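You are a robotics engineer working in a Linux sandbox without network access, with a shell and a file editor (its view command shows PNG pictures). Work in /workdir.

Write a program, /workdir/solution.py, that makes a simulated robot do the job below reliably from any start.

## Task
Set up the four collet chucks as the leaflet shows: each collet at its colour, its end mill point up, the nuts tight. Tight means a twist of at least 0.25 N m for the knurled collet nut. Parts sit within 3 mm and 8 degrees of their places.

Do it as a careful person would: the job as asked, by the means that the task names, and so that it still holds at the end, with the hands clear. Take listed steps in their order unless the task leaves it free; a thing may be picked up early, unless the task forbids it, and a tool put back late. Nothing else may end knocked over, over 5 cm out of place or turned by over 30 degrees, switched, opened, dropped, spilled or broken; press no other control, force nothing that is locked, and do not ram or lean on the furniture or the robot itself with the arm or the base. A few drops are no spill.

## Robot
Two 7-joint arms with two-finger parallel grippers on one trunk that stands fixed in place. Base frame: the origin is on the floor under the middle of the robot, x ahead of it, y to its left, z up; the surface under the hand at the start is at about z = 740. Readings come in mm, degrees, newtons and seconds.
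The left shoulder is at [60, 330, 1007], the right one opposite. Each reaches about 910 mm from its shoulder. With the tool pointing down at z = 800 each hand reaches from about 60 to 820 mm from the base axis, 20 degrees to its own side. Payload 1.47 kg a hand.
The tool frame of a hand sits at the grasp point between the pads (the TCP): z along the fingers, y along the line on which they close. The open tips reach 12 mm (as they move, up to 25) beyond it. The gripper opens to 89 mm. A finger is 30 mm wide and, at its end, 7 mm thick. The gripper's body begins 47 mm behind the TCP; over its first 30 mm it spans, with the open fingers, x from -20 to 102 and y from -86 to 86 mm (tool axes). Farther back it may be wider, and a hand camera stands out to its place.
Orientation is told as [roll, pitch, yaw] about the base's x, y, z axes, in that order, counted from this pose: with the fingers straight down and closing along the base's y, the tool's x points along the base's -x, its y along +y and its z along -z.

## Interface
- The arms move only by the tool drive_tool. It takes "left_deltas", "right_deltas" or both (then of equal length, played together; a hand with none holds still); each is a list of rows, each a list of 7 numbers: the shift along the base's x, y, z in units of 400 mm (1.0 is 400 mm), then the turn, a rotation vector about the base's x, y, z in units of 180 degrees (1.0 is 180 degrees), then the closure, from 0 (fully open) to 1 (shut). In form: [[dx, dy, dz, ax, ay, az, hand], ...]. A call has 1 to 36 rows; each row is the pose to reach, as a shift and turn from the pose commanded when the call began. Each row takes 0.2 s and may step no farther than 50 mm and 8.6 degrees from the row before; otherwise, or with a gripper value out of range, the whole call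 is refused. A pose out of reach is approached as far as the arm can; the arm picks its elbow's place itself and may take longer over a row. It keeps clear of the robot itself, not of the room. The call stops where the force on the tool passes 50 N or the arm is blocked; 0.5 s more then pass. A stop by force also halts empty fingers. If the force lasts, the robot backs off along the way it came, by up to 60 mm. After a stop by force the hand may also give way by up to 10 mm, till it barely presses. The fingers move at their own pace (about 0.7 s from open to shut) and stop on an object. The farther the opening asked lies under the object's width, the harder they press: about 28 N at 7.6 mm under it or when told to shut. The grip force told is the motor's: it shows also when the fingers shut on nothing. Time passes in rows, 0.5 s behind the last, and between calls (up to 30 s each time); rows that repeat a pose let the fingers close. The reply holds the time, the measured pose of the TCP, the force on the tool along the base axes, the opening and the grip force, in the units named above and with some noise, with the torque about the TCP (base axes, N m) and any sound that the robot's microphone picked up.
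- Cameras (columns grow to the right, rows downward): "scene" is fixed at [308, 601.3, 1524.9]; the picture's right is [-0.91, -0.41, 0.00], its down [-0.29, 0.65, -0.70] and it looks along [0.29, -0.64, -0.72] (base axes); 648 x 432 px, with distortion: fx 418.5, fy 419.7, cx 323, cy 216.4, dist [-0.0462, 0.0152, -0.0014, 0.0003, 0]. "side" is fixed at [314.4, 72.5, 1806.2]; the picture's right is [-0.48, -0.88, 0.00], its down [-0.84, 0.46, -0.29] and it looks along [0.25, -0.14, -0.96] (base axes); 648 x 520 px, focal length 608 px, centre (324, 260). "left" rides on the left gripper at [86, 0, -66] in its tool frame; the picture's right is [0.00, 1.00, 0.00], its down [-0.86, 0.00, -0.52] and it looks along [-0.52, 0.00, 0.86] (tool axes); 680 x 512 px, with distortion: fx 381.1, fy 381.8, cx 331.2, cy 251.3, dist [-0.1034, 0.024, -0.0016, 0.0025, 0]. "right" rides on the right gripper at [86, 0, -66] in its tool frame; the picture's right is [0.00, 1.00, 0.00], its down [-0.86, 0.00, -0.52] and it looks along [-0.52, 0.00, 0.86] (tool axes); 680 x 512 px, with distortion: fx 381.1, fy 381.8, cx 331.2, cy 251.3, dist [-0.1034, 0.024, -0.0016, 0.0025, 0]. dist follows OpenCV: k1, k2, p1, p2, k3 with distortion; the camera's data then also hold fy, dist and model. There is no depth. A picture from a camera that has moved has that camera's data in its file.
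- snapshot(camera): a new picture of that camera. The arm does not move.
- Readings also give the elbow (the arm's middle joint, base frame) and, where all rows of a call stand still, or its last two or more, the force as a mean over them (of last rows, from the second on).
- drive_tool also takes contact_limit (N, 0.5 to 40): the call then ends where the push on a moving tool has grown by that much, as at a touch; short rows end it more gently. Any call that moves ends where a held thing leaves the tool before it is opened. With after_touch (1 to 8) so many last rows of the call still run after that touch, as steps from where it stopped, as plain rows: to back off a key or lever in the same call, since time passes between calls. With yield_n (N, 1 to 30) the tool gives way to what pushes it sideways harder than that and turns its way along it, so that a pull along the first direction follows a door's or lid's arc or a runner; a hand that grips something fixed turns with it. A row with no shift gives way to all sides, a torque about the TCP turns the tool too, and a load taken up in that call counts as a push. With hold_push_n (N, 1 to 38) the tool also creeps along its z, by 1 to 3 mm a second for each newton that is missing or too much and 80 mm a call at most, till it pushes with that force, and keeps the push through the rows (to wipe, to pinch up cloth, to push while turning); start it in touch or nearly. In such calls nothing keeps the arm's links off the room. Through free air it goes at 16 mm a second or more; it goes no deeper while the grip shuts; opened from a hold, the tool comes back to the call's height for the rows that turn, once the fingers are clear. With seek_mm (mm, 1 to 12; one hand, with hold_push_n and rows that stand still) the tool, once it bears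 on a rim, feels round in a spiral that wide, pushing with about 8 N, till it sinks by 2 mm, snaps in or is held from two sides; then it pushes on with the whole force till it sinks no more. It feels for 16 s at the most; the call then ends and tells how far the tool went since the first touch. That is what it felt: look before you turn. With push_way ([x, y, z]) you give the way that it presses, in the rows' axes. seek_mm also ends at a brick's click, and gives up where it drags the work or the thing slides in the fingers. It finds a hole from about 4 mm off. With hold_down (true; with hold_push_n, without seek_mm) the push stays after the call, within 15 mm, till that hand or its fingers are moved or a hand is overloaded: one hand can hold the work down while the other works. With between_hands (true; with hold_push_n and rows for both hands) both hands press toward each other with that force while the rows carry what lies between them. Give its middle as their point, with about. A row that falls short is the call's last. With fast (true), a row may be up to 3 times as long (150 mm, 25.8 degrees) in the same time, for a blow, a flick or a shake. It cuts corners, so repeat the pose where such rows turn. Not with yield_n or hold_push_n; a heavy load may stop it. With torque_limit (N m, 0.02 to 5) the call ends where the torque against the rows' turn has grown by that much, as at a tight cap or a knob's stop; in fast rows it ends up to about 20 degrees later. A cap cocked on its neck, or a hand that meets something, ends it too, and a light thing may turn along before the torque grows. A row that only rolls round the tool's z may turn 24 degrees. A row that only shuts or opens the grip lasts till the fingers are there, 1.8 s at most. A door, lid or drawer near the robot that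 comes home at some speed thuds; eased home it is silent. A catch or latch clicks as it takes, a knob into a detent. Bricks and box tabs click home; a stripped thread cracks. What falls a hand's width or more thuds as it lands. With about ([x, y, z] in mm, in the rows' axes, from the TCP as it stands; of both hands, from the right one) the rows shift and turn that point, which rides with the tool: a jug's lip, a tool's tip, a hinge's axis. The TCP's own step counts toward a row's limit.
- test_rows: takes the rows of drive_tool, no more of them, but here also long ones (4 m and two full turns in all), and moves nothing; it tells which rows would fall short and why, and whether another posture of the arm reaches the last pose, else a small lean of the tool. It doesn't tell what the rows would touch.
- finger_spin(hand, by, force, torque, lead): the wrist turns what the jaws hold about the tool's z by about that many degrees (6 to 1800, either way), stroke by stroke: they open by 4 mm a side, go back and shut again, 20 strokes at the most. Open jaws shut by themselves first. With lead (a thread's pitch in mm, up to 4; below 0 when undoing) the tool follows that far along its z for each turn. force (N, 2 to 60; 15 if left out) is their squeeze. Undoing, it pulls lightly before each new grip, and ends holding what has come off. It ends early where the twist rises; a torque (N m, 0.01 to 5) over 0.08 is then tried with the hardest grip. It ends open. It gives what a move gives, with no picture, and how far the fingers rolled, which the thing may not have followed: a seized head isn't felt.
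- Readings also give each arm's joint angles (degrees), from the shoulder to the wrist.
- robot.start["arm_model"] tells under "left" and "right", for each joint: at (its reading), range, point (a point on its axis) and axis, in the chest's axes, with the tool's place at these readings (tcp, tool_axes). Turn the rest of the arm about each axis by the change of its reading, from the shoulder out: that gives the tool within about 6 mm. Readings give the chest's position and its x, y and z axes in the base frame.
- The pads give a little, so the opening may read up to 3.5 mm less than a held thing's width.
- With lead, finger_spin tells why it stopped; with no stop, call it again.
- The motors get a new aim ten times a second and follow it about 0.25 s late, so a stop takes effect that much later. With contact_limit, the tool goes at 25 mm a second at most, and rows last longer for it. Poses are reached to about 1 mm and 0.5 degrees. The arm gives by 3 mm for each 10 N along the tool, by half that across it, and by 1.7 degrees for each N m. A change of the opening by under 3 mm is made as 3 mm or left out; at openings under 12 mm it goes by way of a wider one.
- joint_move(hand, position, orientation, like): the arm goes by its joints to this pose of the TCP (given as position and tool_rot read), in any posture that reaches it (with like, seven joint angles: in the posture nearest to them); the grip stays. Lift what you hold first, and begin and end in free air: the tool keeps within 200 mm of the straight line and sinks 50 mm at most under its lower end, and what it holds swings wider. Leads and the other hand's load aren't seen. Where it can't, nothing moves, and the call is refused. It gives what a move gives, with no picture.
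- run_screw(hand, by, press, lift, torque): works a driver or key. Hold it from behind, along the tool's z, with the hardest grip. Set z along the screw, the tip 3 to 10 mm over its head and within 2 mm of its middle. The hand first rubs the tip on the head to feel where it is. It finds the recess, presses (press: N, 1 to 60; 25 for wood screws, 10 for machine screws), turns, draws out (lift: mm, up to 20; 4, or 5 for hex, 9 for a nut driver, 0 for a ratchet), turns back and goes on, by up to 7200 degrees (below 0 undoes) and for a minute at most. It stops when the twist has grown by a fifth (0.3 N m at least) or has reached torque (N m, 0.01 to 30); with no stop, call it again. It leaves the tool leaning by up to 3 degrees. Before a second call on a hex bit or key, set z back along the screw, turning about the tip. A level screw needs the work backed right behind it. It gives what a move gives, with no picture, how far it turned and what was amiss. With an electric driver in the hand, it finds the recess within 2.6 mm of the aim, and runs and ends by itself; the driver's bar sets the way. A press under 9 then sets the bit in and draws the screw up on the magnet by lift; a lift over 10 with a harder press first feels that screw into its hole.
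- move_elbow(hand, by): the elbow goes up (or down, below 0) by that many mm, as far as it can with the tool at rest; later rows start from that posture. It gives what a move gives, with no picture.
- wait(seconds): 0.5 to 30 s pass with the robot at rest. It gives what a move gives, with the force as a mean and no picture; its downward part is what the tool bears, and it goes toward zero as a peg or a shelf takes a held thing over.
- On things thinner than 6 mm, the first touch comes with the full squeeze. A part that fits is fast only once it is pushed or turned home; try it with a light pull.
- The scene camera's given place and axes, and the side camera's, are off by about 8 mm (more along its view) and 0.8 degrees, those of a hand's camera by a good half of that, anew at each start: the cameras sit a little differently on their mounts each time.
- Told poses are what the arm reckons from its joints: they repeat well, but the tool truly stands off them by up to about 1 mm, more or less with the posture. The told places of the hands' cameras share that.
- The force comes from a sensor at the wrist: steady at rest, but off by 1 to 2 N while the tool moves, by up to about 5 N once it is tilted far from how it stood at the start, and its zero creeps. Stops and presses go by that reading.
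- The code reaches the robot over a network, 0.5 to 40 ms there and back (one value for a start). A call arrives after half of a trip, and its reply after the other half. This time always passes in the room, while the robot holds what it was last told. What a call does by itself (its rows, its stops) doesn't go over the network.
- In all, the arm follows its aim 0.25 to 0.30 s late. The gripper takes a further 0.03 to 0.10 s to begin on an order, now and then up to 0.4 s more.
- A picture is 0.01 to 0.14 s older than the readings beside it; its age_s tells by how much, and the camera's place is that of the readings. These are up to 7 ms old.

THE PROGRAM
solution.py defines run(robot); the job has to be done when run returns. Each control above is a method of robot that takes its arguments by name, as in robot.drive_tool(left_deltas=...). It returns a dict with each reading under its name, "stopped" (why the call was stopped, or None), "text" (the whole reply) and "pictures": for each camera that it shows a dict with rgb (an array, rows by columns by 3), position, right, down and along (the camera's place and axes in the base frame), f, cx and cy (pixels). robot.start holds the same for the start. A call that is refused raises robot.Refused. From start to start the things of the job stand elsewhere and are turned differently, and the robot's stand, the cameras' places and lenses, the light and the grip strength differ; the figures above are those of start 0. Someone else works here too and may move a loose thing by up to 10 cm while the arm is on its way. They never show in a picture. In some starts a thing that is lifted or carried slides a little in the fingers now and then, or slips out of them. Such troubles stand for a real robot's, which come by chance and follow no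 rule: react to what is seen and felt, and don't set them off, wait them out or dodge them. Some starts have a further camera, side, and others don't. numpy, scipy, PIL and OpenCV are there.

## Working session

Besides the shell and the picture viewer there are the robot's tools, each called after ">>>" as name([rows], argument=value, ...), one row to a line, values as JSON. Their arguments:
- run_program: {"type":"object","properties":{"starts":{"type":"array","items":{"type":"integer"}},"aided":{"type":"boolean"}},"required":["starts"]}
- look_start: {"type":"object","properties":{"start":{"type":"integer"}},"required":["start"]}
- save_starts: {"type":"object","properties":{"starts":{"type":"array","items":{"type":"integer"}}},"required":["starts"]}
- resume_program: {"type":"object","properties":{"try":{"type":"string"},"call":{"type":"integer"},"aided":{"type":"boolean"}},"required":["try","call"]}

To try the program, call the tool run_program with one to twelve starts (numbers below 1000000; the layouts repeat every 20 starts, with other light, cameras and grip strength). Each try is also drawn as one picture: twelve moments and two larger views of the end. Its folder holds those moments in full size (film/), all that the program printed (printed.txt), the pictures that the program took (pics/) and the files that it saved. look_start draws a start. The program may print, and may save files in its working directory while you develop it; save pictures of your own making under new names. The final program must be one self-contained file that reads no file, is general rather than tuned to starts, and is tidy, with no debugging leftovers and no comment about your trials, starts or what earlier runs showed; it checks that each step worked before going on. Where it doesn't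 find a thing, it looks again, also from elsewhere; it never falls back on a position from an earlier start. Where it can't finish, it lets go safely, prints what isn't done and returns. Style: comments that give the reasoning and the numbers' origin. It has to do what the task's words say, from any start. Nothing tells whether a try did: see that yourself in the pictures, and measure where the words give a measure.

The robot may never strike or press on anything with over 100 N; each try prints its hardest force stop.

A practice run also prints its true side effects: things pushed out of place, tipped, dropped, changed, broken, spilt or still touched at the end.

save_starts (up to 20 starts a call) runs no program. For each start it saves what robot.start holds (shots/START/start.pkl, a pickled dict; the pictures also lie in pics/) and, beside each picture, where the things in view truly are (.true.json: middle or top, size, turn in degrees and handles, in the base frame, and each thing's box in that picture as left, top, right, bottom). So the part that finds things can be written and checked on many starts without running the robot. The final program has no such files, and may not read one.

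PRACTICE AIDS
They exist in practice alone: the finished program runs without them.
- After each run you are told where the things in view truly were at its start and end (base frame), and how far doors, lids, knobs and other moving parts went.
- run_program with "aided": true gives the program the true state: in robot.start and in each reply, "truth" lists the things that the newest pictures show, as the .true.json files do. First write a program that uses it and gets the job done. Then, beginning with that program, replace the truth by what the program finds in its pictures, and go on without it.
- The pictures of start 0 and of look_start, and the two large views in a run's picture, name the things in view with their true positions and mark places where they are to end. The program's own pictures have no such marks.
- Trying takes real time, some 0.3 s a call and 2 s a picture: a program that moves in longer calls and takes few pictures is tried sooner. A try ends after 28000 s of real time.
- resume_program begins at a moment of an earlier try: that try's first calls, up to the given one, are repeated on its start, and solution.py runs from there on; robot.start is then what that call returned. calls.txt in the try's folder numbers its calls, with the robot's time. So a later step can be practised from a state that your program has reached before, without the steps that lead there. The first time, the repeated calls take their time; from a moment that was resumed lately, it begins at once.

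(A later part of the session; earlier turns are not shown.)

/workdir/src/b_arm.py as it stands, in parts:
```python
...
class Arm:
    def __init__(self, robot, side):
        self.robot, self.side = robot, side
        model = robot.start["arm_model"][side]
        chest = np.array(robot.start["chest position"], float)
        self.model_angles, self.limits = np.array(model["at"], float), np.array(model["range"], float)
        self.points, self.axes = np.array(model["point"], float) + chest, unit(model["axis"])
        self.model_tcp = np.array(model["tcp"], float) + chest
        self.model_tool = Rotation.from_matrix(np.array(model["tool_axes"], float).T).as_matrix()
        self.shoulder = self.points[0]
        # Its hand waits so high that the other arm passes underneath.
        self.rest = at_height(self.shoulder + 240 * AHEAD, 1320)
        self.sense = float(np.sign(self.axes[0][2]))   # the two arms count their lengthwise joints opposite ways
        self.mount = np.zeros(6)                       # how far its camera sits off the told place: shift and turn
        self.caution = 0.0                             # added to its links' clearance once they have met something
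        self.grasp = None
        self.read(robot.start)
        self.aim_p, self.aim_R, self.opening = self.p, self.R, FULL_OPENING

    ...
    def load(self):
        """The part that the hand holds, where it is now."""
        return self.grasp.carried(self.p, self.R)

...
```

>>> run_program(starts=[190,191,192,193,194,195,196,197,198,199])

```text
start 190: the program ran to its end; ended at 1078 s after 507 calls; force stops 0; side effects: none; picture: runs/031_start190/film.png
truly, at the start (base frame, mm): setting block middle [561.0, 6.0, 774.0], turned 15.0 degrees; collet chuck middle [507.0, 341.0, 808.0], turned 90.0 degrees; red collet middle [587.0, -296.0, 763.0], turned 90.0 degrees; six millimetre end mill middle [647.0, -364.0, 774.0], turned 90.0 degrees; collet chuck middle [507.0, 261.0, 808.0], turned -180.0 degrees; yellow collet middle [665.0, -505.0, 757.0], turned -164.0 degrees; eight millimetre end mill middle [647.0, -228.0, 777.0], turned 90.0 degrees; collet chuck middle [587.0, 341.0, 808.0], turned -180.0 degrees; green collet middle [587.0, -228.0, 763.0], turned 90.0 degrees; ten millimetre end mill middle [647.0, -432.0, 782.0], turned 90.0 degrees; collet chuck middle [654.0, 155.0, 792.0], turned 96.0 degrees; blue collet middle [587.0, -364.0, 763.0], turned 90.0 degrees; twelve millimetre end mill middle [647.0, -296.0, 787.0], turned 90.0 degrees; knurled collet nut middle [521.0, -228.0, 767.0], turned 90.0 degrees; knurled collet nut middle [521.0, -296.0, 767.0], turned 90.0 degrees; knurled collet nut middle [437.0, -399.0, 751.0], turned 3.0 degrees
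truly, at the end (base frame, mm): setting block middle [561.0, 6.0, 774.0], turned 15.0 degrees; collet chuck middle [595.0, 15.0, 806.0], turned -164.0 degrees; red collet middle [460.0, -21.0, 850.0], turned 106.0 degrees; six millimetre end mill middle [460.0, -21.0, 861.0], turned 137.0 degrees; collet chuck middle [527.0, -3.0, 806.0], turned -164.0 degrees; yellow collet middle [528.0, -3.0, 850.0], turned -44.0 degrees; eight millimetre end mill middle [527.0, -3.0, 864.0], turned 114.0 degrees; collet chuck middle [460.0, -21.0, 806.0], turned -164.0 degrees; green collet middle [596.0, 15.0, 850.0], turned 87.0 degrees; ten millimetre end mill middle [596.0, 15.0, 869.0], turned 132.0 degrees; collet chuck middle [663.0, 33.0, 806.0], turned -164.0 degrees; blue collet middle [663.0, 33.0, 850.0], turned 164.0 degrees; twelve millimetre end mill middle [664.0, 33.0, 874.0], turned 148.0 degrees; knurled collet nut middle [460.0, -21.0, 861.0], turned 86.0 degrees; knurled collet nut middle [527.0, -3.0, 861.0], turned 42.0 degrees; knurled collet nut middle [595.0, 15.0, 861.0], turned -63.0 degrees
collet for the yellow socket: the right hand found 0.0 mm in place of 25.4; looking again
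The red chuck is set up.
The yellow chuck is set up.
The green chuck is set up.
The blue chuck is set up.

start 191: the program ran to its end; ended at 1090 s after 517 calls; force stops 0; side effects: none; picture: runs/031_start191/film.png
truly, at the start (base frame, mm): setting block middle [601.0, -143.0, 774.0], turned 3.0 degrees; collet chuck middle [579.0, 263.0, 808.0], turned 90.0 degrees; red collet middle [637.0, -346.0, 763.0], turned 90.0 degrees; six millimetre end mill middle [697.0, -414.0, 774.0], turned 90.0 degrees; collet chuck middle [477.0, 236.0, 792.0], turned -143.0 degrees; yellow collet middle [777.0, -396.0, 757.0], turned -108.0 degrees; eight millimetre end mill middle [697.0, -278.0, 777.0], turned 90.0 degrees; collet chuck middle [659.0, 263.0, 808.0], turned -180.0 degrees; green collet middle [637.0, -278.0, 763.0], turned 90.0 degrees; ten millimetre end mill middle [697.0, -482.0, 782.0], turned 90.0 degrees; collet chuck middle [659.0, 183.0, 808.0], turned 90.0 degrees; blue collet middle [637.0, -414.0, 763.0], turned 90.0 degrees; twelve millimetre end mill middle [697.0, -346.0, 787.0], turned 90.0 degrees; knurled collet nut middle [571.0, -278.0, 767.0], turned 90.0 degrees; knurled collet nut middle [571.0, -346.0, 767.0], turned 90.0 degrees; knurled collet nut middle [509.0, -365.0, 751.0], turned 25.0 degrees
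truly, at the end (base frame, mm): setting block middle [601.0, -143.0, 774.0], turned 3.0 degrees; collet chuck middle [566.0, -145.0, 806.0], turned 4.0 degrees; red collet middle [496.0, -150.0, 850.0], turned -149.0 degrees; six millimetre end mill middle [496.0, -150.0, 861.0], turned 136.0 degrees; collet chuck middle [706.0, -137.0, 806.0], turned -175.0 degrees; yellow collet middle [566.0, -146.0, 850.0], turned -74.0 degrees; eight millimetre end mill middle [566.0, -145.0, 864.0], turned 91.0 degrees; collet chuck middle [636.0, -141.0, 806.0], turned 5.0 degrees; green collet middle [636.0, -141.0, 850.0], turned 77.0 degrees; ten millimetre end mill middle [636.0, -141.0, 869.0], turned 122.0 degrees; collet chuck middle [496.0, -150.0, 806.0], turned -175.0 degrees; blue collet middle [705.0, -137.0, 850.0], turned 127.0 degrees; twelve millimetre end mill middle [705.0, -137.0, 874.0], turned 103.0 degrees; knurled collet nut middle [496.0, -150.0, 861.0], turned 93.0 degrees; knurled collet nut middle [566.0, -145.0, 861.0], turned 30.0 degrees; knurled collet nut middle [636.0, -141.0, 861.0], turned -36.0 degrees
The red chuck is set up.
The yellow chuck is set up.
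The green chuck is set up.
The blue chuck is set up.

start 192: the program ran to its end; ended at 1342 s after 638 calls; force stops 0; side effects: none; picture: runs/031_start192/film.png
truly, at the start (base frame, mm): setting block middle [586.0, 91.0, 774.0], turned 10.0 degrees; collet chuck middle [571.0, 426.0, 808.0], turned 95.0 degrees; red collet middle [637.0, -196.0, 763.0], turned 90.0 degrees; six millimetre end mill middle [697.0, -264.0, 774.0], turned 90.0 degrees; collet chuck middle [505.0, 315.0, 763.0], turned -75.0 degrees; yellow collet middle [771.0, -370.0, 757.0], turned 120.0 degrees; eight millimetre end mill middle [697.0, -128.0, 777.0], turned 90.0 degrees; collet chuck middle [650.0, 433.0, 808.0], turned -175.0 degrees; green collet middle [637.0, -128.0, 763.0], turned 90.0 degrees; ten millimetre end mill middle [697.0, -332.0, 782.0], turned 90.0 degrees; collet chuck middle [658.0, 353.0, 808.0], turned 95.0 degrees; blue collet middle [637.0, -264.0, 763.0], turned 90.0 degrees; twelve millimetre end mill middle [697.0, -196.0, 787.0], turned 90.0 degrees; knurled collet nut middle [571.0, -128.0, 767.0], turned 90.0 degrees; knurled collet nut middle [570.0, -210.0, 767.0], turned -101.0 degrees; knurled collet nut middle [553.0, -285.0, 767.0], turned -74.0 degrees
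truly, at the end (base frame, mm): setting block middle [586.0, 91.0, 774.0], turned 10.0 degrees; collet chuck middle [621.0, 97.0, 806.0], turned -169.0 degrees; red collet middle [483.0, 74.0, 850.0], turned -157.0 degrees; six millimetre end mill middle [483.0, 74.0, 861.0], turned 158.0 degrees; collet chuck middle [690.0, 109.0, 806.0], turned 8.0 degrees; yellow collet middle [552.0, 85.0, 850.0], turned -144.0 degrees; eight millimetre end mill middle [552.0, 85.0, 864.0], turned 93.0 degrees; collet chuck middle [483.0, 74.0, 806.0], turned -169.0 degrees; green collet middle [621.0, 97.0, 850.0], turned 129.0 degrees; ten millimetre end mill middle [621.0, 97.0, 869.0], turned 158.0 degrees; collet chuck middle [552.0, 85.0, 806.0], turned -172.0 degrees; blue collet middle [690.0, 108.0, 850.0], turned 156.0 degrees; twelve millimetre end mill middle [690.0, 108.0, 874.0], turned 137.0 degrees; knurled collet nut middle [483.0, 74.0, 861.0], turned 84.0 degrees; knurled collet nut middle [621.0, 97.0, 861.0], turned -94.0 degrees; knurled collet nut middle [552.0, 85.0, 861.0], turned -142.0 degrees
mill for the red socket: the part slipped out of the right hand; looking again
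The red chuck is set up.
The yellow chuck is set up.
The green chuck is set up.
The blue chuck is set up.

start 193: the program ran to its end; ended at 1012 s after 465 calls; force stops 0; side effects: none; picture: runs/031_start193/film.png
truly, at the start (base frame, mm): setting block middle [511.0, -25.0, 774.0], turned 6.0 degrees; collet chuck middle [528.0, 381.0, 808.0], turned 87.0 degrees; red collet middle [587.0, -246.0, 763.0], turned 90.0 degrees; six millimetre end mill middle [647.0, -314.0, 774.0], turned 90.0 degrees; collet chuck middle [443.0, 331.0, 792.0], turned -178.0 degrees; yellow collet middle [641.0, -443.0, 757.0], turned -69.0 degrees; eight millimetre end mill middle [647.0, -178.0, 777.0], turned 90.0 degrees; collet chuck middle [608.0, 378.0, 808.0], turned 177.0 degrees; green collet middle [583.0, -132.0, 757.0], turned -112.0 degrees; ten millimetre end mill middle [647.0, -382.0, 782.0], turned 90.0 degrees; collet chuck middle [605.0, 298.0, 808.0], turned 87.0 degrees; blue collet middle [587.0, -314.0, 763.0], turned 90.0 degrees; twelve millimetre end mill middle [647.0, -246.0, 787.0], turned 90.0 degrees; knurled collet nut middle [521.0, -178.0, 767.0], turned 90.0 degrees; knurled collet nut middle [521.0, -246.0, 767.0], turned 90.0 degrees; knurled collet nut middle [492.0, -333.0, 767.0], turned 34.0 degrees
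truly, at the end (base frame, mm): setting block middle [511.0, -25.0, 774.0], turned 6.0 degrees; collet chuck middle [476.0, -29.0, 806.0], turned -173.0 degrees; red collet middle [406.0, -36.0, 850.0], turned 115.0 degrees; six millimetre end mill middle [406.0, -36.0, 861.0], turned -161.0 degrees; collet chuck middle [615.0, -15.0, 806.0], turned -173.0 degrees; yellow collet middle [476.0, -29.0, 850.0], turned -39.0 degrees; eight millimetre end mill middle [476.0, -29.0, 864.0], turned 91.0 degrees; collet chuck middle [406.0, -36.0, 806.0], turned -173.0 degrees; green collet middle [546.0, -22.0, 850.0], turned -47.0 degrees; ten millimetre end mill middle [546.0, -22.0, 869.0], turned 125.0 degrees; collet chuck middle [546.0, -22.0, 806.0], turned -173.0 degrees; blue collet middle [615.0, -15.0, 850.0], turned -173.0 degrees; twelve millimetre end mill middle [615.0, -15.0, 874.0], turned 108.0 degrees; knurled collet nut middle [476.0, -29.0, 861.0], turned 0.0 degrees; knurled collet nut middle [406.0, -36.0, 861.0], turned 168.0 degrees; knurled collet nut middle [615.0, -15.0, 861.0], turned 10.0 degrees
The red chuck is set up.
The yellow chuck is set up.
The green chuck is set up.
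The blue chuck is set up.

start 194: the program ran to its end; ended at 1042 s after 464 calls; force stops 0; side effects: none; picture: runs/031_start194/film.png
truly, at the start (base frame, mm): setting block middle [597.0, 43.0, 774.0], turned -78.0 degrees; collet chuck middle [560.0, 361.0, 808.0], turned 98.0 degrees; red collet middle [634.0, -242.0, 763.0], turned 87.0 degrees; six millimetre end mill middle [690.0, -314.0, 774.0], turned 87.0 degrees; collet chuck middle [572.0, 282.0, 808.0], turned -172.0 degrees; yellow collet middle [725.0, -451.0, 757.0], turned -105.0 degrees; eight millimetre end mill middle [698.0, -178.0, 777.0], turned 87.0 degrees; collet chuck middle [640.0, 373.0, 808.0], turned -172.0 degrees; green collet middle [638.0, -174.0, 763.0], turned 87.0 degrees; ten millimetre end mill middle [686.0, -381.0, 782.0], turned 87.0 degrees; collet chuck middle [651.0, 293.0, 808.0], turned 98.0 degrees; blue collet middle [630.0, -310.0, 763.0], turned 87.0 degrees; twelve millimetre end mill middle [694.0, -246.0, 787.0], turned 87.0 degrees; knurled collet nut middle [572.0, -170.0, 767.0], turned 87.0 degrees; knurled collet nut middle [577.0, -231.0, 767.0], turned -85.0 degrees; knurled collet nut middle [518.0, -302.0, 760.0], turned 74.0 degrees
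truly, at the end (base frame, mm): setting block middle [597.0, 43.0, 774.0], turned -78.0 degrees; collet chuck middle [575.0, 145.0, 806.0], turned 103.0 degrees; red collet middle [575.0, 145.0, 850.0], turned 138.0 degrees; six millimetre end mill middle [575.0, 145.0, 861.0], turned -173.0 degrees; collet chuck middle [590.0, 77.0, 806.0], turned -77.0 degrees; yellow collet middle [590.0, 77.0, 850.0], turned -32.0 degrees; eight millimetre end mill middle [590.0, 77.0, 864.0], turned 109.0 degrees; collet chuck middle [605.0, 9.0, 806.0], turned 103.0 degrees; green collet middle [605.0, 9.0, 850.0], turned 97.0 degrees; ten millimetre end mill middle [605.0, 9.0, 869.0], turned 169.0 degrees; collet chuck middle [620.0, -60.0, 806.0], turned 103.0 degrees; blue collet middle [620.0, -60.0, 850.0], turned 110.0 degrees; twelve millimetre end mill middle [620.0, -60.0, 874.0], turned 156.0 degrees; knurled collet nut middle [575.0, 145.0, 861.0], turned 37.0 degrees; knurled collet nut middle [590.0, 77.0, 861.0], turned -60.0 degrees; knurled collet nut middle [620.0, -60.0, 861.0], turned 80.0 degrees
The red chuck is set up.
The yellow chuck is set up.
The green chuck is set up.
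The blue chuck is set up.

start 195: the program ran to its end; ended at 1164 s after 550 calls; force stops 0; side effects: none; picture: runs/031_start195/film.png
truly, at the start (base frame, mm): setting block middle [668.0, 117.0, 774.0], turned 88.0 degrees; collet chuck middle [580.0, 410.0, 808.0], turned 90.0 degrees; red collet middle [637.0, -196.0, 763.0], turned 90.0 degrees; six millimetre end mill middle [697.0, -264.0, 774.0], turned 90.0 degrees; collet chuck middle [506.0, 288.0, 792.0], turned 132.0 degrees; yellow collet middle [613.0, -423.0, 757.0], turned 117.0 degrees; eight millimetre end mill middle [697.0, -128.0, 777.0], turned 90.0 degrees; collet chuck middle [660.0, 410.0, 808.0], turned -180.0 degrees; green collet middle [637.0, -128.0, 763.0], turned 90.0 degrees; ten millimetre end mill middle [697.0, -332.0, 782.0], turned 90.0 degrees; collet chuck middle [660.0, 330.0, 808.0], turned 90.0 degrees; blue collet middle [637.0, -264.0, 763.0], turned 90.0 degrees; twelve millimetre end mill middle [697.0, -196.0, 787.0], turned 90.0 degrees; knurled collet nut middle [571.0, -128.0, 767.0], turned 90.0 degrees; knurled collet nut middle [571.0, -196.0, 767.0], turned 90.0 degrees; knurled collet nut middle [498.0, -285.0, 751.0], turned -120.0 degrees
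truly, at the end (base frame, mm): setting block middle [668.0, 117.0, 774.0], turned 88.0 degrees; collet chuck middle [667.0, 82.0, 806.0], turned 90.0 degrees; red collet middle [665.0, 12.0, 850.0], turned 176.0 degrees; six millimetre end mill middle [665.0, 12.0, 861.0], turned 116.0 degrees; collet chuck middle [670.0, 222.0, 806.0], turned 90.0 degrees; yellow collet middle [666.0, 82.0, 850.0], turned 171.0 degrees; eight millimetre end mill middle [666.0, 82.0, 864.0], turned 149.0 degrees; collet chuck middle [665.0, 12.0, 806.0], turned -90.0 degrees; green collet middle [668.0, 151.0, 850.0], turned 121.0 degrees; ten millimetre end mill middle [668.0, 151.0, 869.0], turned 159.0 degrees; collet chuck middle [669.0, 152.0, 806.0], turned 90.0 degrees; blue collet middle [670.0, 222.0, 850.0], turned 180.0 degrees; twelve millimetre end mill middle [670.0, 222.0, 874.0], turned 71.0 degrees; knurled collet nut middle [665.0, 12.0, 861.0], turned 102.0 degrees; knurled collet nut middle [667.0, 82.0, 861.0], turned 90.0 degrees; knurled collet nut middle [670.0, 222.0, 861.0], turned -63.0 degrees
nut for the yellow socket: the part slipped out of the left hand; looking again
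The red chuck is set up.
The yellow chuck is set up.
The green chuck is set up.
The blue chuck is set up.

start 196: the program ran to its end; ended at 1075 s after 488 calls; force stops 0; side effects: none; picture: runs/031_start196/film.png
truly, at the start (base frame, mm): setting block middle [508.0, 37.0, 774.0], turned -171.0 degrees; collet chuck middle [520.0, 320.0, 808.0], turned 87.0 degrees; red collet middle [587.0, -296.0, 763.0], turned 90.0 degrees; six millimetre end mill middle [647.0, -364.0, 774.0], turned 90.0 degrees; collet chuck middle [361.0, 219.0, 763.0], turned 84.0 degrees; yellow collet middle [720.0, -456.0, 757.0], turned -169.0 degrees; eight millimetre end mill middle [647.0, -228.0, 777.0], turned 90.0 degrees; collet chuck middle [600.0, 317.0, 808.0], turned 177.0 degrees; green collet middle [587.0, -228.0, 763.0], turned 90.0 degrees; ten millimetre end mill middle [647.0, -432.0, 782.0], turned 90.0 degrees; collet chuck middle [596.0, 237.0, 808.0], turned 87.0 degrees; blue collet middle [587.0, -364.0, 763.0], turned 90.0 degrees; twelve millimetre end mill middle [647.0, -296.0, 787.0], turned 90.0 degrees; knurled collet nut middle [521.0, -228.0, 767.0], turned 90.0 degrees; knurled collet nut middle [521.0, -296.0, 767.0], turned 90.0 degrees; knurled collet nut middle [453.0, -393.0, 751.0], turned 163.0 degrees
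truly, at the end (base frame, mm): setting block middle [508.0, 37.0, 774.0], turned -171.0 degrees; collet chuck middle [543.0, 42.0, 806.0], turned -169.0 degrees; red collet middle [612.0, 54.0, 850.0], turned 127.0 degrees; six millimetre end mill middle [612.0, 54.0, 861.0], turned 127.0 degrees; collet chuck middle [405.0, 19.0, 806.0], turned 8.0 degrees; yellow collet middle [543.0, 42.0, 850.0], turned 173.0 degrees; eight millimetre end mill middle [543.0, 42.0, 864.0], turned 114.0 degrees; collet chuck middle [612.0, 54.0, 806.0], turned -169.0 degrees; green collet middle [474.0, 30.0, 850.0], turned 107.0 degrees; ten millimetre end mill middle [474.0, 31.0, 869.0], turned 143.0 degrees; collet chuck middle [474.0, 31.0, 806.0], turned -169.0 degrees; blue collet middle [405.0, 19.0, 850.0], turned -124.0 degrees; twelve millimetre end mill middle [404.0, 19.0, 874.0], turned 138.0 degrees; knurled collet nut middle [612.0, 54.0, 861.0], turned 99.0 degrees; knurled collet nut middle [543.0, 42.0, 861.0], turned -25.0 degrees; knurled collet nut middle [474.0, 31.0, 861.0], turned 109.0 degrees
The red chuck is set up.
The yellow chuck is set up.
The green chuck is set up.
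The blue chuck is set up.

start 197: the program ran to its end; ended at 1040 s after 494 calls; force stops 0; side effects: none; picture: runs/031_start197/film.png
truly, at the start (base frame, mm): setting block middle [514.0, 4.0, 774.0], turned 48.0 degrees; collet chuck middle [516.0, 298.0, 808.0], turned 94.0 degrees; red collet middle [587.0, -296.0, 763.0], turned 90.0 degrees; six millimetre end mill middle [647.0, -364.0, 774.0], turned 90.0 degrees; collet chuck middle [521.0, 218.0, 808.0], turned -176.0 degrees; yellow collet middle [587.0, -432.0, 763.0], turned 90.0 degrees; eight millimetre end mill middle [647.0, -228.0, 777.0], turned 90.0 degrees; collet chuck middle [595.0, 303.0, 808.0], turned -176.0 degrees; green collet middle [587.0, -228.0, 763.0], turned 90.0 degrees; ten millimetre end mill middle [647.0, -432.0, 782.0], turned 90.0 degrees; collet chuck middle [601.0, 223.0, 808.0], turned 94.0 degrees; blue collet middle [587.0, -364.0, 763.0], turned 90.0 degrees; twelve millimetre end mill middle [647.0, -296.0, 787.0], turned 90.0 degrees; knurled collet nut middle [521.0, -228.0, 767.0], turned 90.0 degrees; knurled collet nut middle [521.0, -296.0, 767.0], turned 90.0 degrees; knurled collet nut middle [456.0, -378.0, 751.0], turned 170.0 degrees
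truly, at the end (base frame, mm): setting block middle [514.0, 4.0, 774.0], turned 48.0 degrees; collet chuck middle [537.0, 30.0, 806.0], turned 47.0 degrees; red collet middle [445.0, -74.0, 850.0], turned -151.0 degrees; six millimetre end mill middle [445.0, -74.0, 861.0], turned -134.0 degrees; collet chuck middle [491.0, -22.0, 806.0], turned -130.0 degrees; yellow collet middle [491.0, -22.0, 850.0], turned -130.0 degrees; eight millimetre end mill middle [491.0, -23.0, 864.0], turned 91.0 degrees; collet chuck middle [445.0, -74.0, 806.0], turned -131.0 degrees; green collet middle [538.0, 31.0, 850.0], turned -162.0 degrees; ten millimetre end mill middle [538.0, 31.0, 869.0], turned 134.0 degrees; collet chuck middle [584.0, 83.0, 806.0], turned -133.0 degrees; blue collet middle [584.0, 83.0, 850.0], turned 132.0 degrees; twelve millimetre end mill middle [584.0, 83.0, 874.0], turned 149.0 degrees; knurled collet nut middle [445.0, -74.0, 861.0], turned 80.0 degrees; knurled collet nut middle [491.0, -22.0, 861.0], turned 13.0 degrees; knurled collet nut middle [537.0, 30.0, 861.0], turned 148.0 degrees
nut for the yellow socket: the nut isn't where it was; looking again
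The red chuck is set up.
The yellow chuck is set up.
The green chuck is set up.
The blue chuck is set up.

start 198: the program ran to its end; ended at 1173 s after 504 calls; force stops 0; side effects: none; picture: runs/031_start198/film.png
truly, at the start (base frame, mm): setting block middle [569.0, -75.0, 774.0], turned -6.0 degrees; collet chuck middle [562.0, 254.0, 808.0], turned 92.0 degrees; red collet middle [638.0, -334.0, 763.0], turned 89.0 degrees; six millimetre end mill middle [696.0, -404.0, 774.0], turned 89.0 degrees; collet chuck middle [565.0, 174.0, 808.0], turned -178.0 degrees; yellow collet middle [635.0, -470.0, 763.0], turned 89.0 degrees; eight millimetre end mill middle [700.0, -268.0, 777.0], turned 89.0 degrees; collet chuck middle [642.0, 257.0, 808.0], turned -178.0 degrees; green collet middle [658.0, -224.0, 757.0], turned -134.0 degrees; ten millimetre end mill middle [695.0, -472.0, 782.0], turned 89.0 degrees; collet chuck middle [709.0, 38.0, 763.0], turned -172.0 degrees; blue collet middle [636.0, -402.0, 763.0], turned 89.0 degrees; twelve millimetre end mill middle [698.0, -336.0, 787.0], turned 89.0 degrees; knurled collet nut middle [586.0, -244.0, 767.0], turned -25.0 degrees; knurled collet nut middle [572.0, -332.0, 767.0], turned 89.0 degrees; knurled collet nut middle [490.0, -392.0, 751.0], turned 59.0 degrees
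truly, at the end (base frame, mm): setting block middle [569.0, -75.0, 774.0], turned -6.0 degrees; collet chuck middle [604.0, -78.0, 806.0], turned 176.0 degrees; red collet middle [464.0, -65.0, 850.0], turned -148.0 degrees; six millimetre end mill middle [464.0, -65.0, 861.0], turned -152.0 degrees; collet chuck middle [464.0, -64.0, 806.0], turned 175.0 degrees; yellow collet middle [534.0, -72.0, 850.0], turned -125.0 degrees; eight millimetre end mill middle [534.0, -72.0, 864.0], turned 95.0 degrees; collet chuck middle [534.0, -71.0, 806.0], turned 175.0 degrees; green collet middle [604.0, -78.0, 850.0], turned -65.0 degrees; ten millimetre end mill middle [604.0, -78.0, 869.0], turned 121.0 degrees; collet chuck middle [673.0, -85.0, 806.0], turned 175.0 degrees; blue collet middle [674.0, -85.0, 850.0], turned -155.0 degrees; twelve millimetre end mill middle [674.0, -85.0, 874.0], turned 122.0 degrees; knurled collet nut middle [604.0, -78.0, 861.0], turned -76.0 degrees; knurled collet nut middle [464.0, -64.0, 861.0], turned 165.0 degrees; knurled collet nut middle [534.0, -71.0, 861.0], turned -1.0 degrees
The red chuck is set up.
The yellow chuck is set up.
The green chuck is set up.
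The blue chuck is set up.

start 199: the program ran to its end; ended at 1084 s after 521 calls; force stops 0; side effects: none; picture: runs/031_start199/film.png
truly, at the start (base frame, mm): setting block middle [606.0, -3.0, 774.0], turned -4.0 degrees; collet chuck middle [580.0, 360.0, 808.0], turned 90.0 degrees; red collet middle [637.0, -242.0, 763.0], turned 88.0 degrees; six millimetre end mill middle [694.0, -312.0, 774.0], turned 88.0 degrees; collet chuck middle [496.0, 307.0, 792.0], turned 11.0 degrees; yellow collet middle [679.0, -456.0, 757.0], turned -83.0 degrees; eight millimetre end mill middle [699.0, -176.0, 777.0], turned 88.0 degrees; collet chuck middle [660.0, 360.0, 808.0], turned 180.0 degrees; green collet middle [639.0, -174.0, 763.0], turned 88.0 degrees; ten millimetre end mill middle [692.0, -380.0, 782.0], turned 88.0 degrees; collet chuck middle [660.0, 280.0, 808.0], turned 90.0 degrees; blue collet middle [634.0, -310.0, 763.0], turned 88.0 degrees; twelve millimetre end mill middle [697.0, -244.0, 787.0], turned 88.0 degrees; knurled collet nut middle [573.0, -172.0, 767.0], turned 88.0 degrees; knurled collet nut middle [557.0, -278.0, 767.0], turned -81.0 degrees; knurled collet nut middle [509.0, -340.0, 751.0], turned 101.0 degrees
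truly, at the end (base frame, mm): setting block middle [574.0, -27.0, 774.0], turned -4.0 degrees; collet chuck middle [539.0, -25.0, 806.0], turned 176.0 degrees; red collet middle [469.0, -20.0, 850.0], turned -140.0 degrees; six millimetre end mill middle [469.0, -20.0, 861.0], turned 158.0 degrees; collet chuck middle [678.0, -34.0, 806.0], turned -2.0 degrees; yellow collet middle [539.0, -25.0, 850.0], turned -106.0 degrees; eight millimetre end mill middle [539.0, -25.0, 864.0], turned 112.0 degrees; collet chuck middle [469.0, -20.0, 806.0], turned 178.0 degrees; green collet middle [609.0, -29.0, 850.0], turned 96.0 degrees; ten millimetre end mill middle [609.0, -29.0, 869.0], turned 128.0 degrees; collet chuck middle [609.0, -30.0, 806.0], turned 177.0 degrees; blue collet middle [679.0, -34.0, 850.0], turned 121.0 degrees; twelve millimetre end mill middle [679.0, -34.0, 874.0], turned 107.0 degrees; knurled collet nut middle [469.0, -20.0, 861.0], turned 101.0 degrees; knurled collet nut middle [539.0, -25.0, 861.0], turned -161.0 degrees; knurled collet nut middle [609.0, -30.0, 861.0], turned 52.0 degrees
The red chuck is set up.
The yellow chuck is set up.
The green chuck is set up.
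The blue chuck is set up.
```

```bash
cd /workdir && cp -r src dev/src_031 && cp solution.py dev/sol_031.py && ls runs/031_start192 runs/031_start192/film && ls runs/031_start192/pics | tail -6 && python3 - <<'E'
import cv2,glob,numpy as np
ims=[]
for s in range(190,200):
    f=sorted(glob.glob(f'/workdir/runs/031_start{s}/pics/*.png'))[-1]
    im=cv2.imread(f); im=cv2.resize(im[:440],None,fx=0.62,fy=0.62,interpolation=cv2.INTER_AREA); im=(255*(im/255)**0.75).astype(np.uint8)
    cv2.putText(im,str(s),(5,20),0,0.7,(0,255,255),2); ims.append(im)
ims+= [np.zeros_like(ims[0])]*2
cv2.imwrite('/workdir/dev/end031.png',np.vstack([np.hstack(ims[i:i+4]) for i in (0,4,8)]))
E
```

```text
runs/031_start192:
calls.txt
film
film.png
pics
printed.txt
solution.py

runs/031_start192/film:
00_0s.png
01_36s.png
02_71s.png
03_130s.png
04_182s.png
05_259s.png
06_359s.png
07_504s.png
08_694s.png
09_881s.png
10_1147s.png
11_1342s.png
674_left.json
674_left.png
684_left.json
684_left.png
691_left.json
691_left.png
```

View /workdir/dev/end031.png

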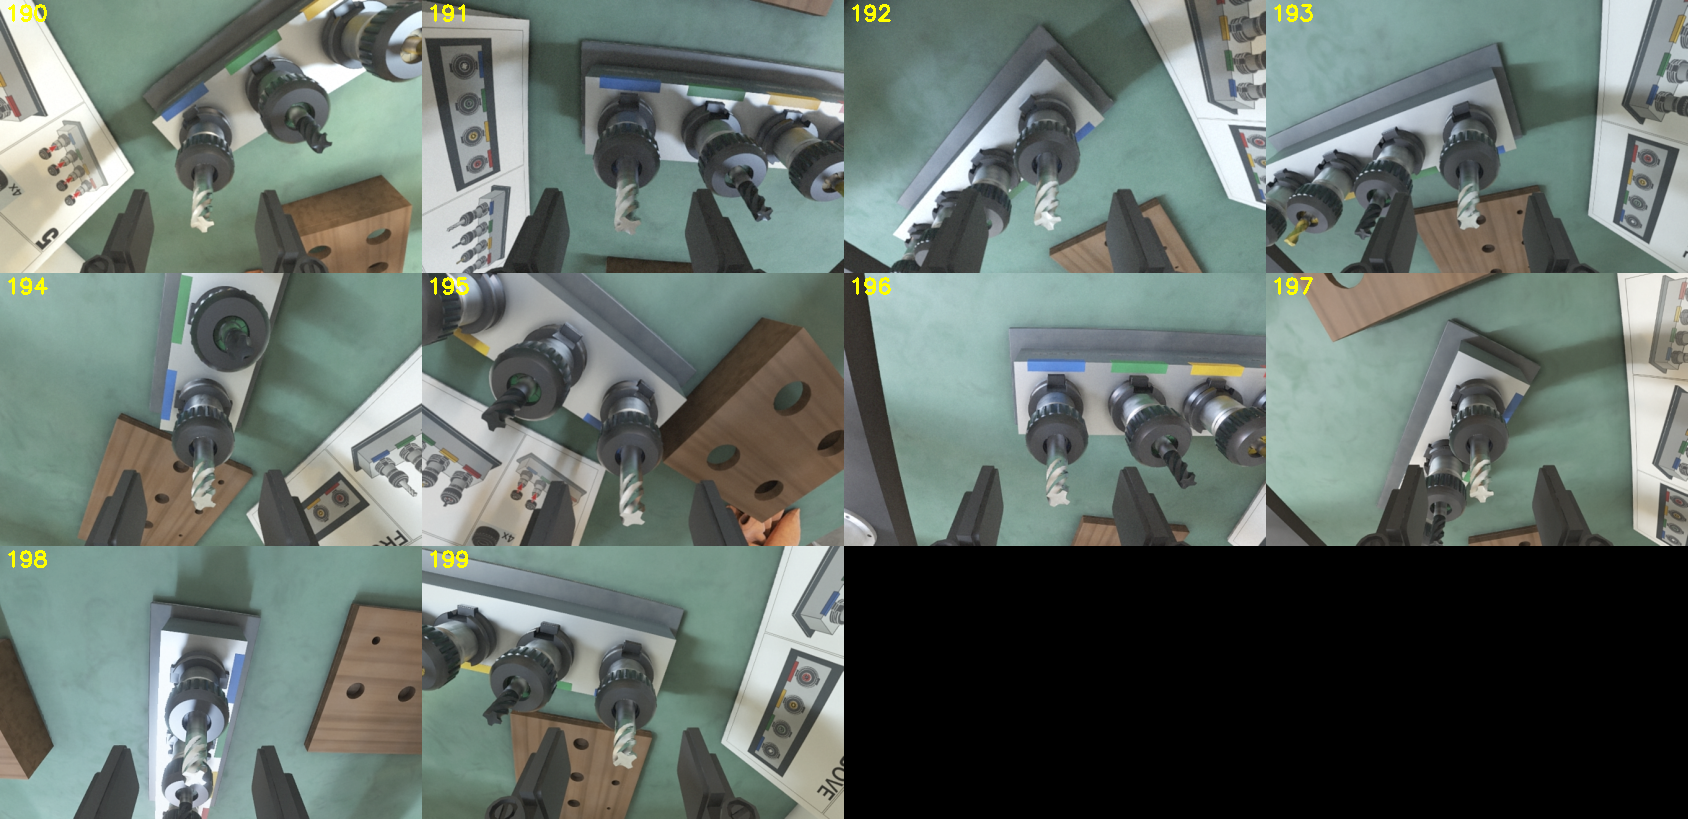

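View /workdir/runs/031_start192/film.png

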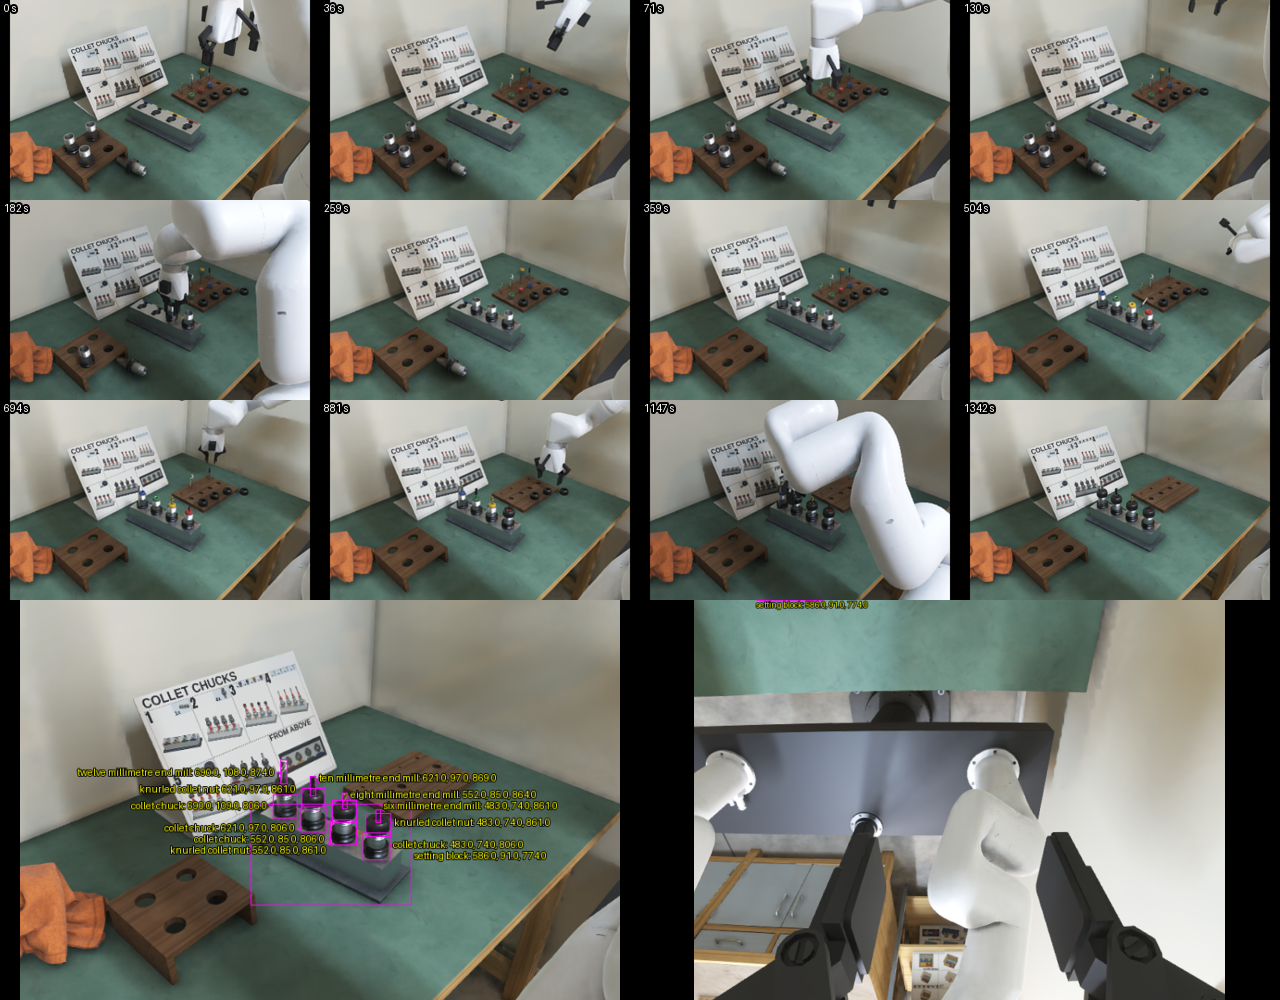

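```bash
cd /workdir && cat > dev/tips.py <<'E'
# tips.py DIR:x,y ... : close crops of the mill at that place, from the last hand pictures that show it from the side
import cv2,glob,json,sys,pickle,numpy as np
rows=[]
for a in sys.argv[1:]:
    d,xy=a.split(':'); P=np.array([*map(float,xy.split(',')),882.]); ims=[]
    fs=sorted(glob.glob(d+'/pics/*_left.png')+glob.glob(d+'/pics/*_right.png'),key=lambda f:int(f.split('/')[-1].split('_')[0])) or sorted(glob.glob(d+'/v*.png'))
    for f in fs[::-1][:45]:
        c=json.load(open(f[:-3]+'json')) if 'pics' in f else pickle.load(open(f[:-3]+'pk','rb'))
        v=P-c['position']; z=v@c['along']; u,w=c['cx']+c['f']*(v@c['right'])/z,c['cy']+c['f']*(v@c['down'])/z
        if 40<z<230 and 70<u<610 and 70<w<330 and np.hypot(*v[:2])>0.5*abs(v[2]):
            im=cv2.getRectSubPix(cv2.imread(f),(130,130),(float(u),float(w))); im=cv2.resize((255*(im/255)**0.7).astype(np.uint8),(300,300),interpolation=cv2.INTER_CUBIC)
            cv2.putText(im,d[-3:],(4,18),0,0.6,(0,255,255),2); ims.append(im)
    rows.append(np.hstack((ims+[np.zeros((300,300,3),np.uint8)]*3)[:3]))
cv2.imwrite('/workdir/dev/tips.png',np.vstack(rows))
E
python3 dev/tips.py runs/031_start192:483,74 runs/028_start184:538,88
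```

```text
(no output)
```

View /workdir/dev/tips.png

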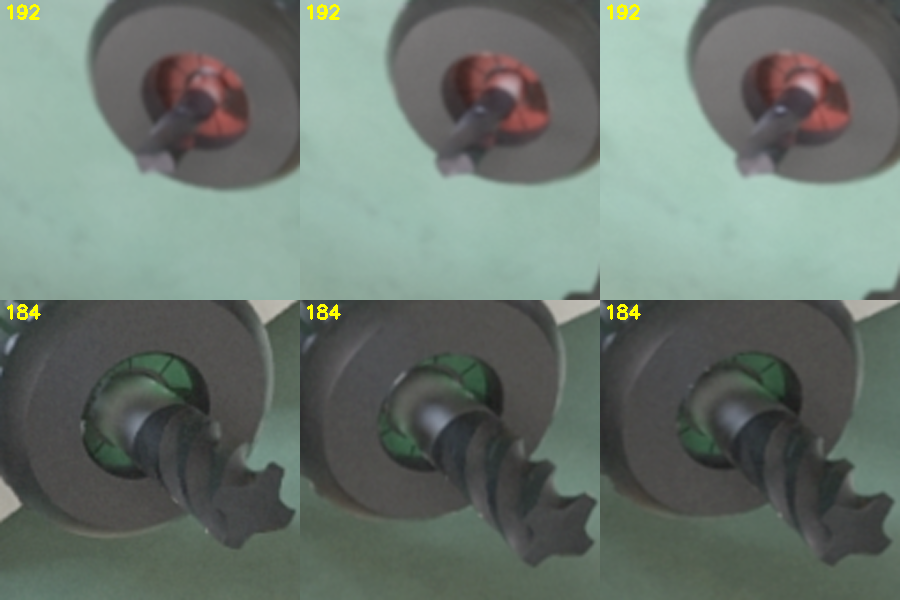

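```bash
cd /workdir && rm -rf runs/031_*/pics && cmp solution.py dev/sol_031.py && grep -nE "open\(|pickle|imwrite|truth|import os|sleep" solution.py; echo checked
```

```text
checked
```

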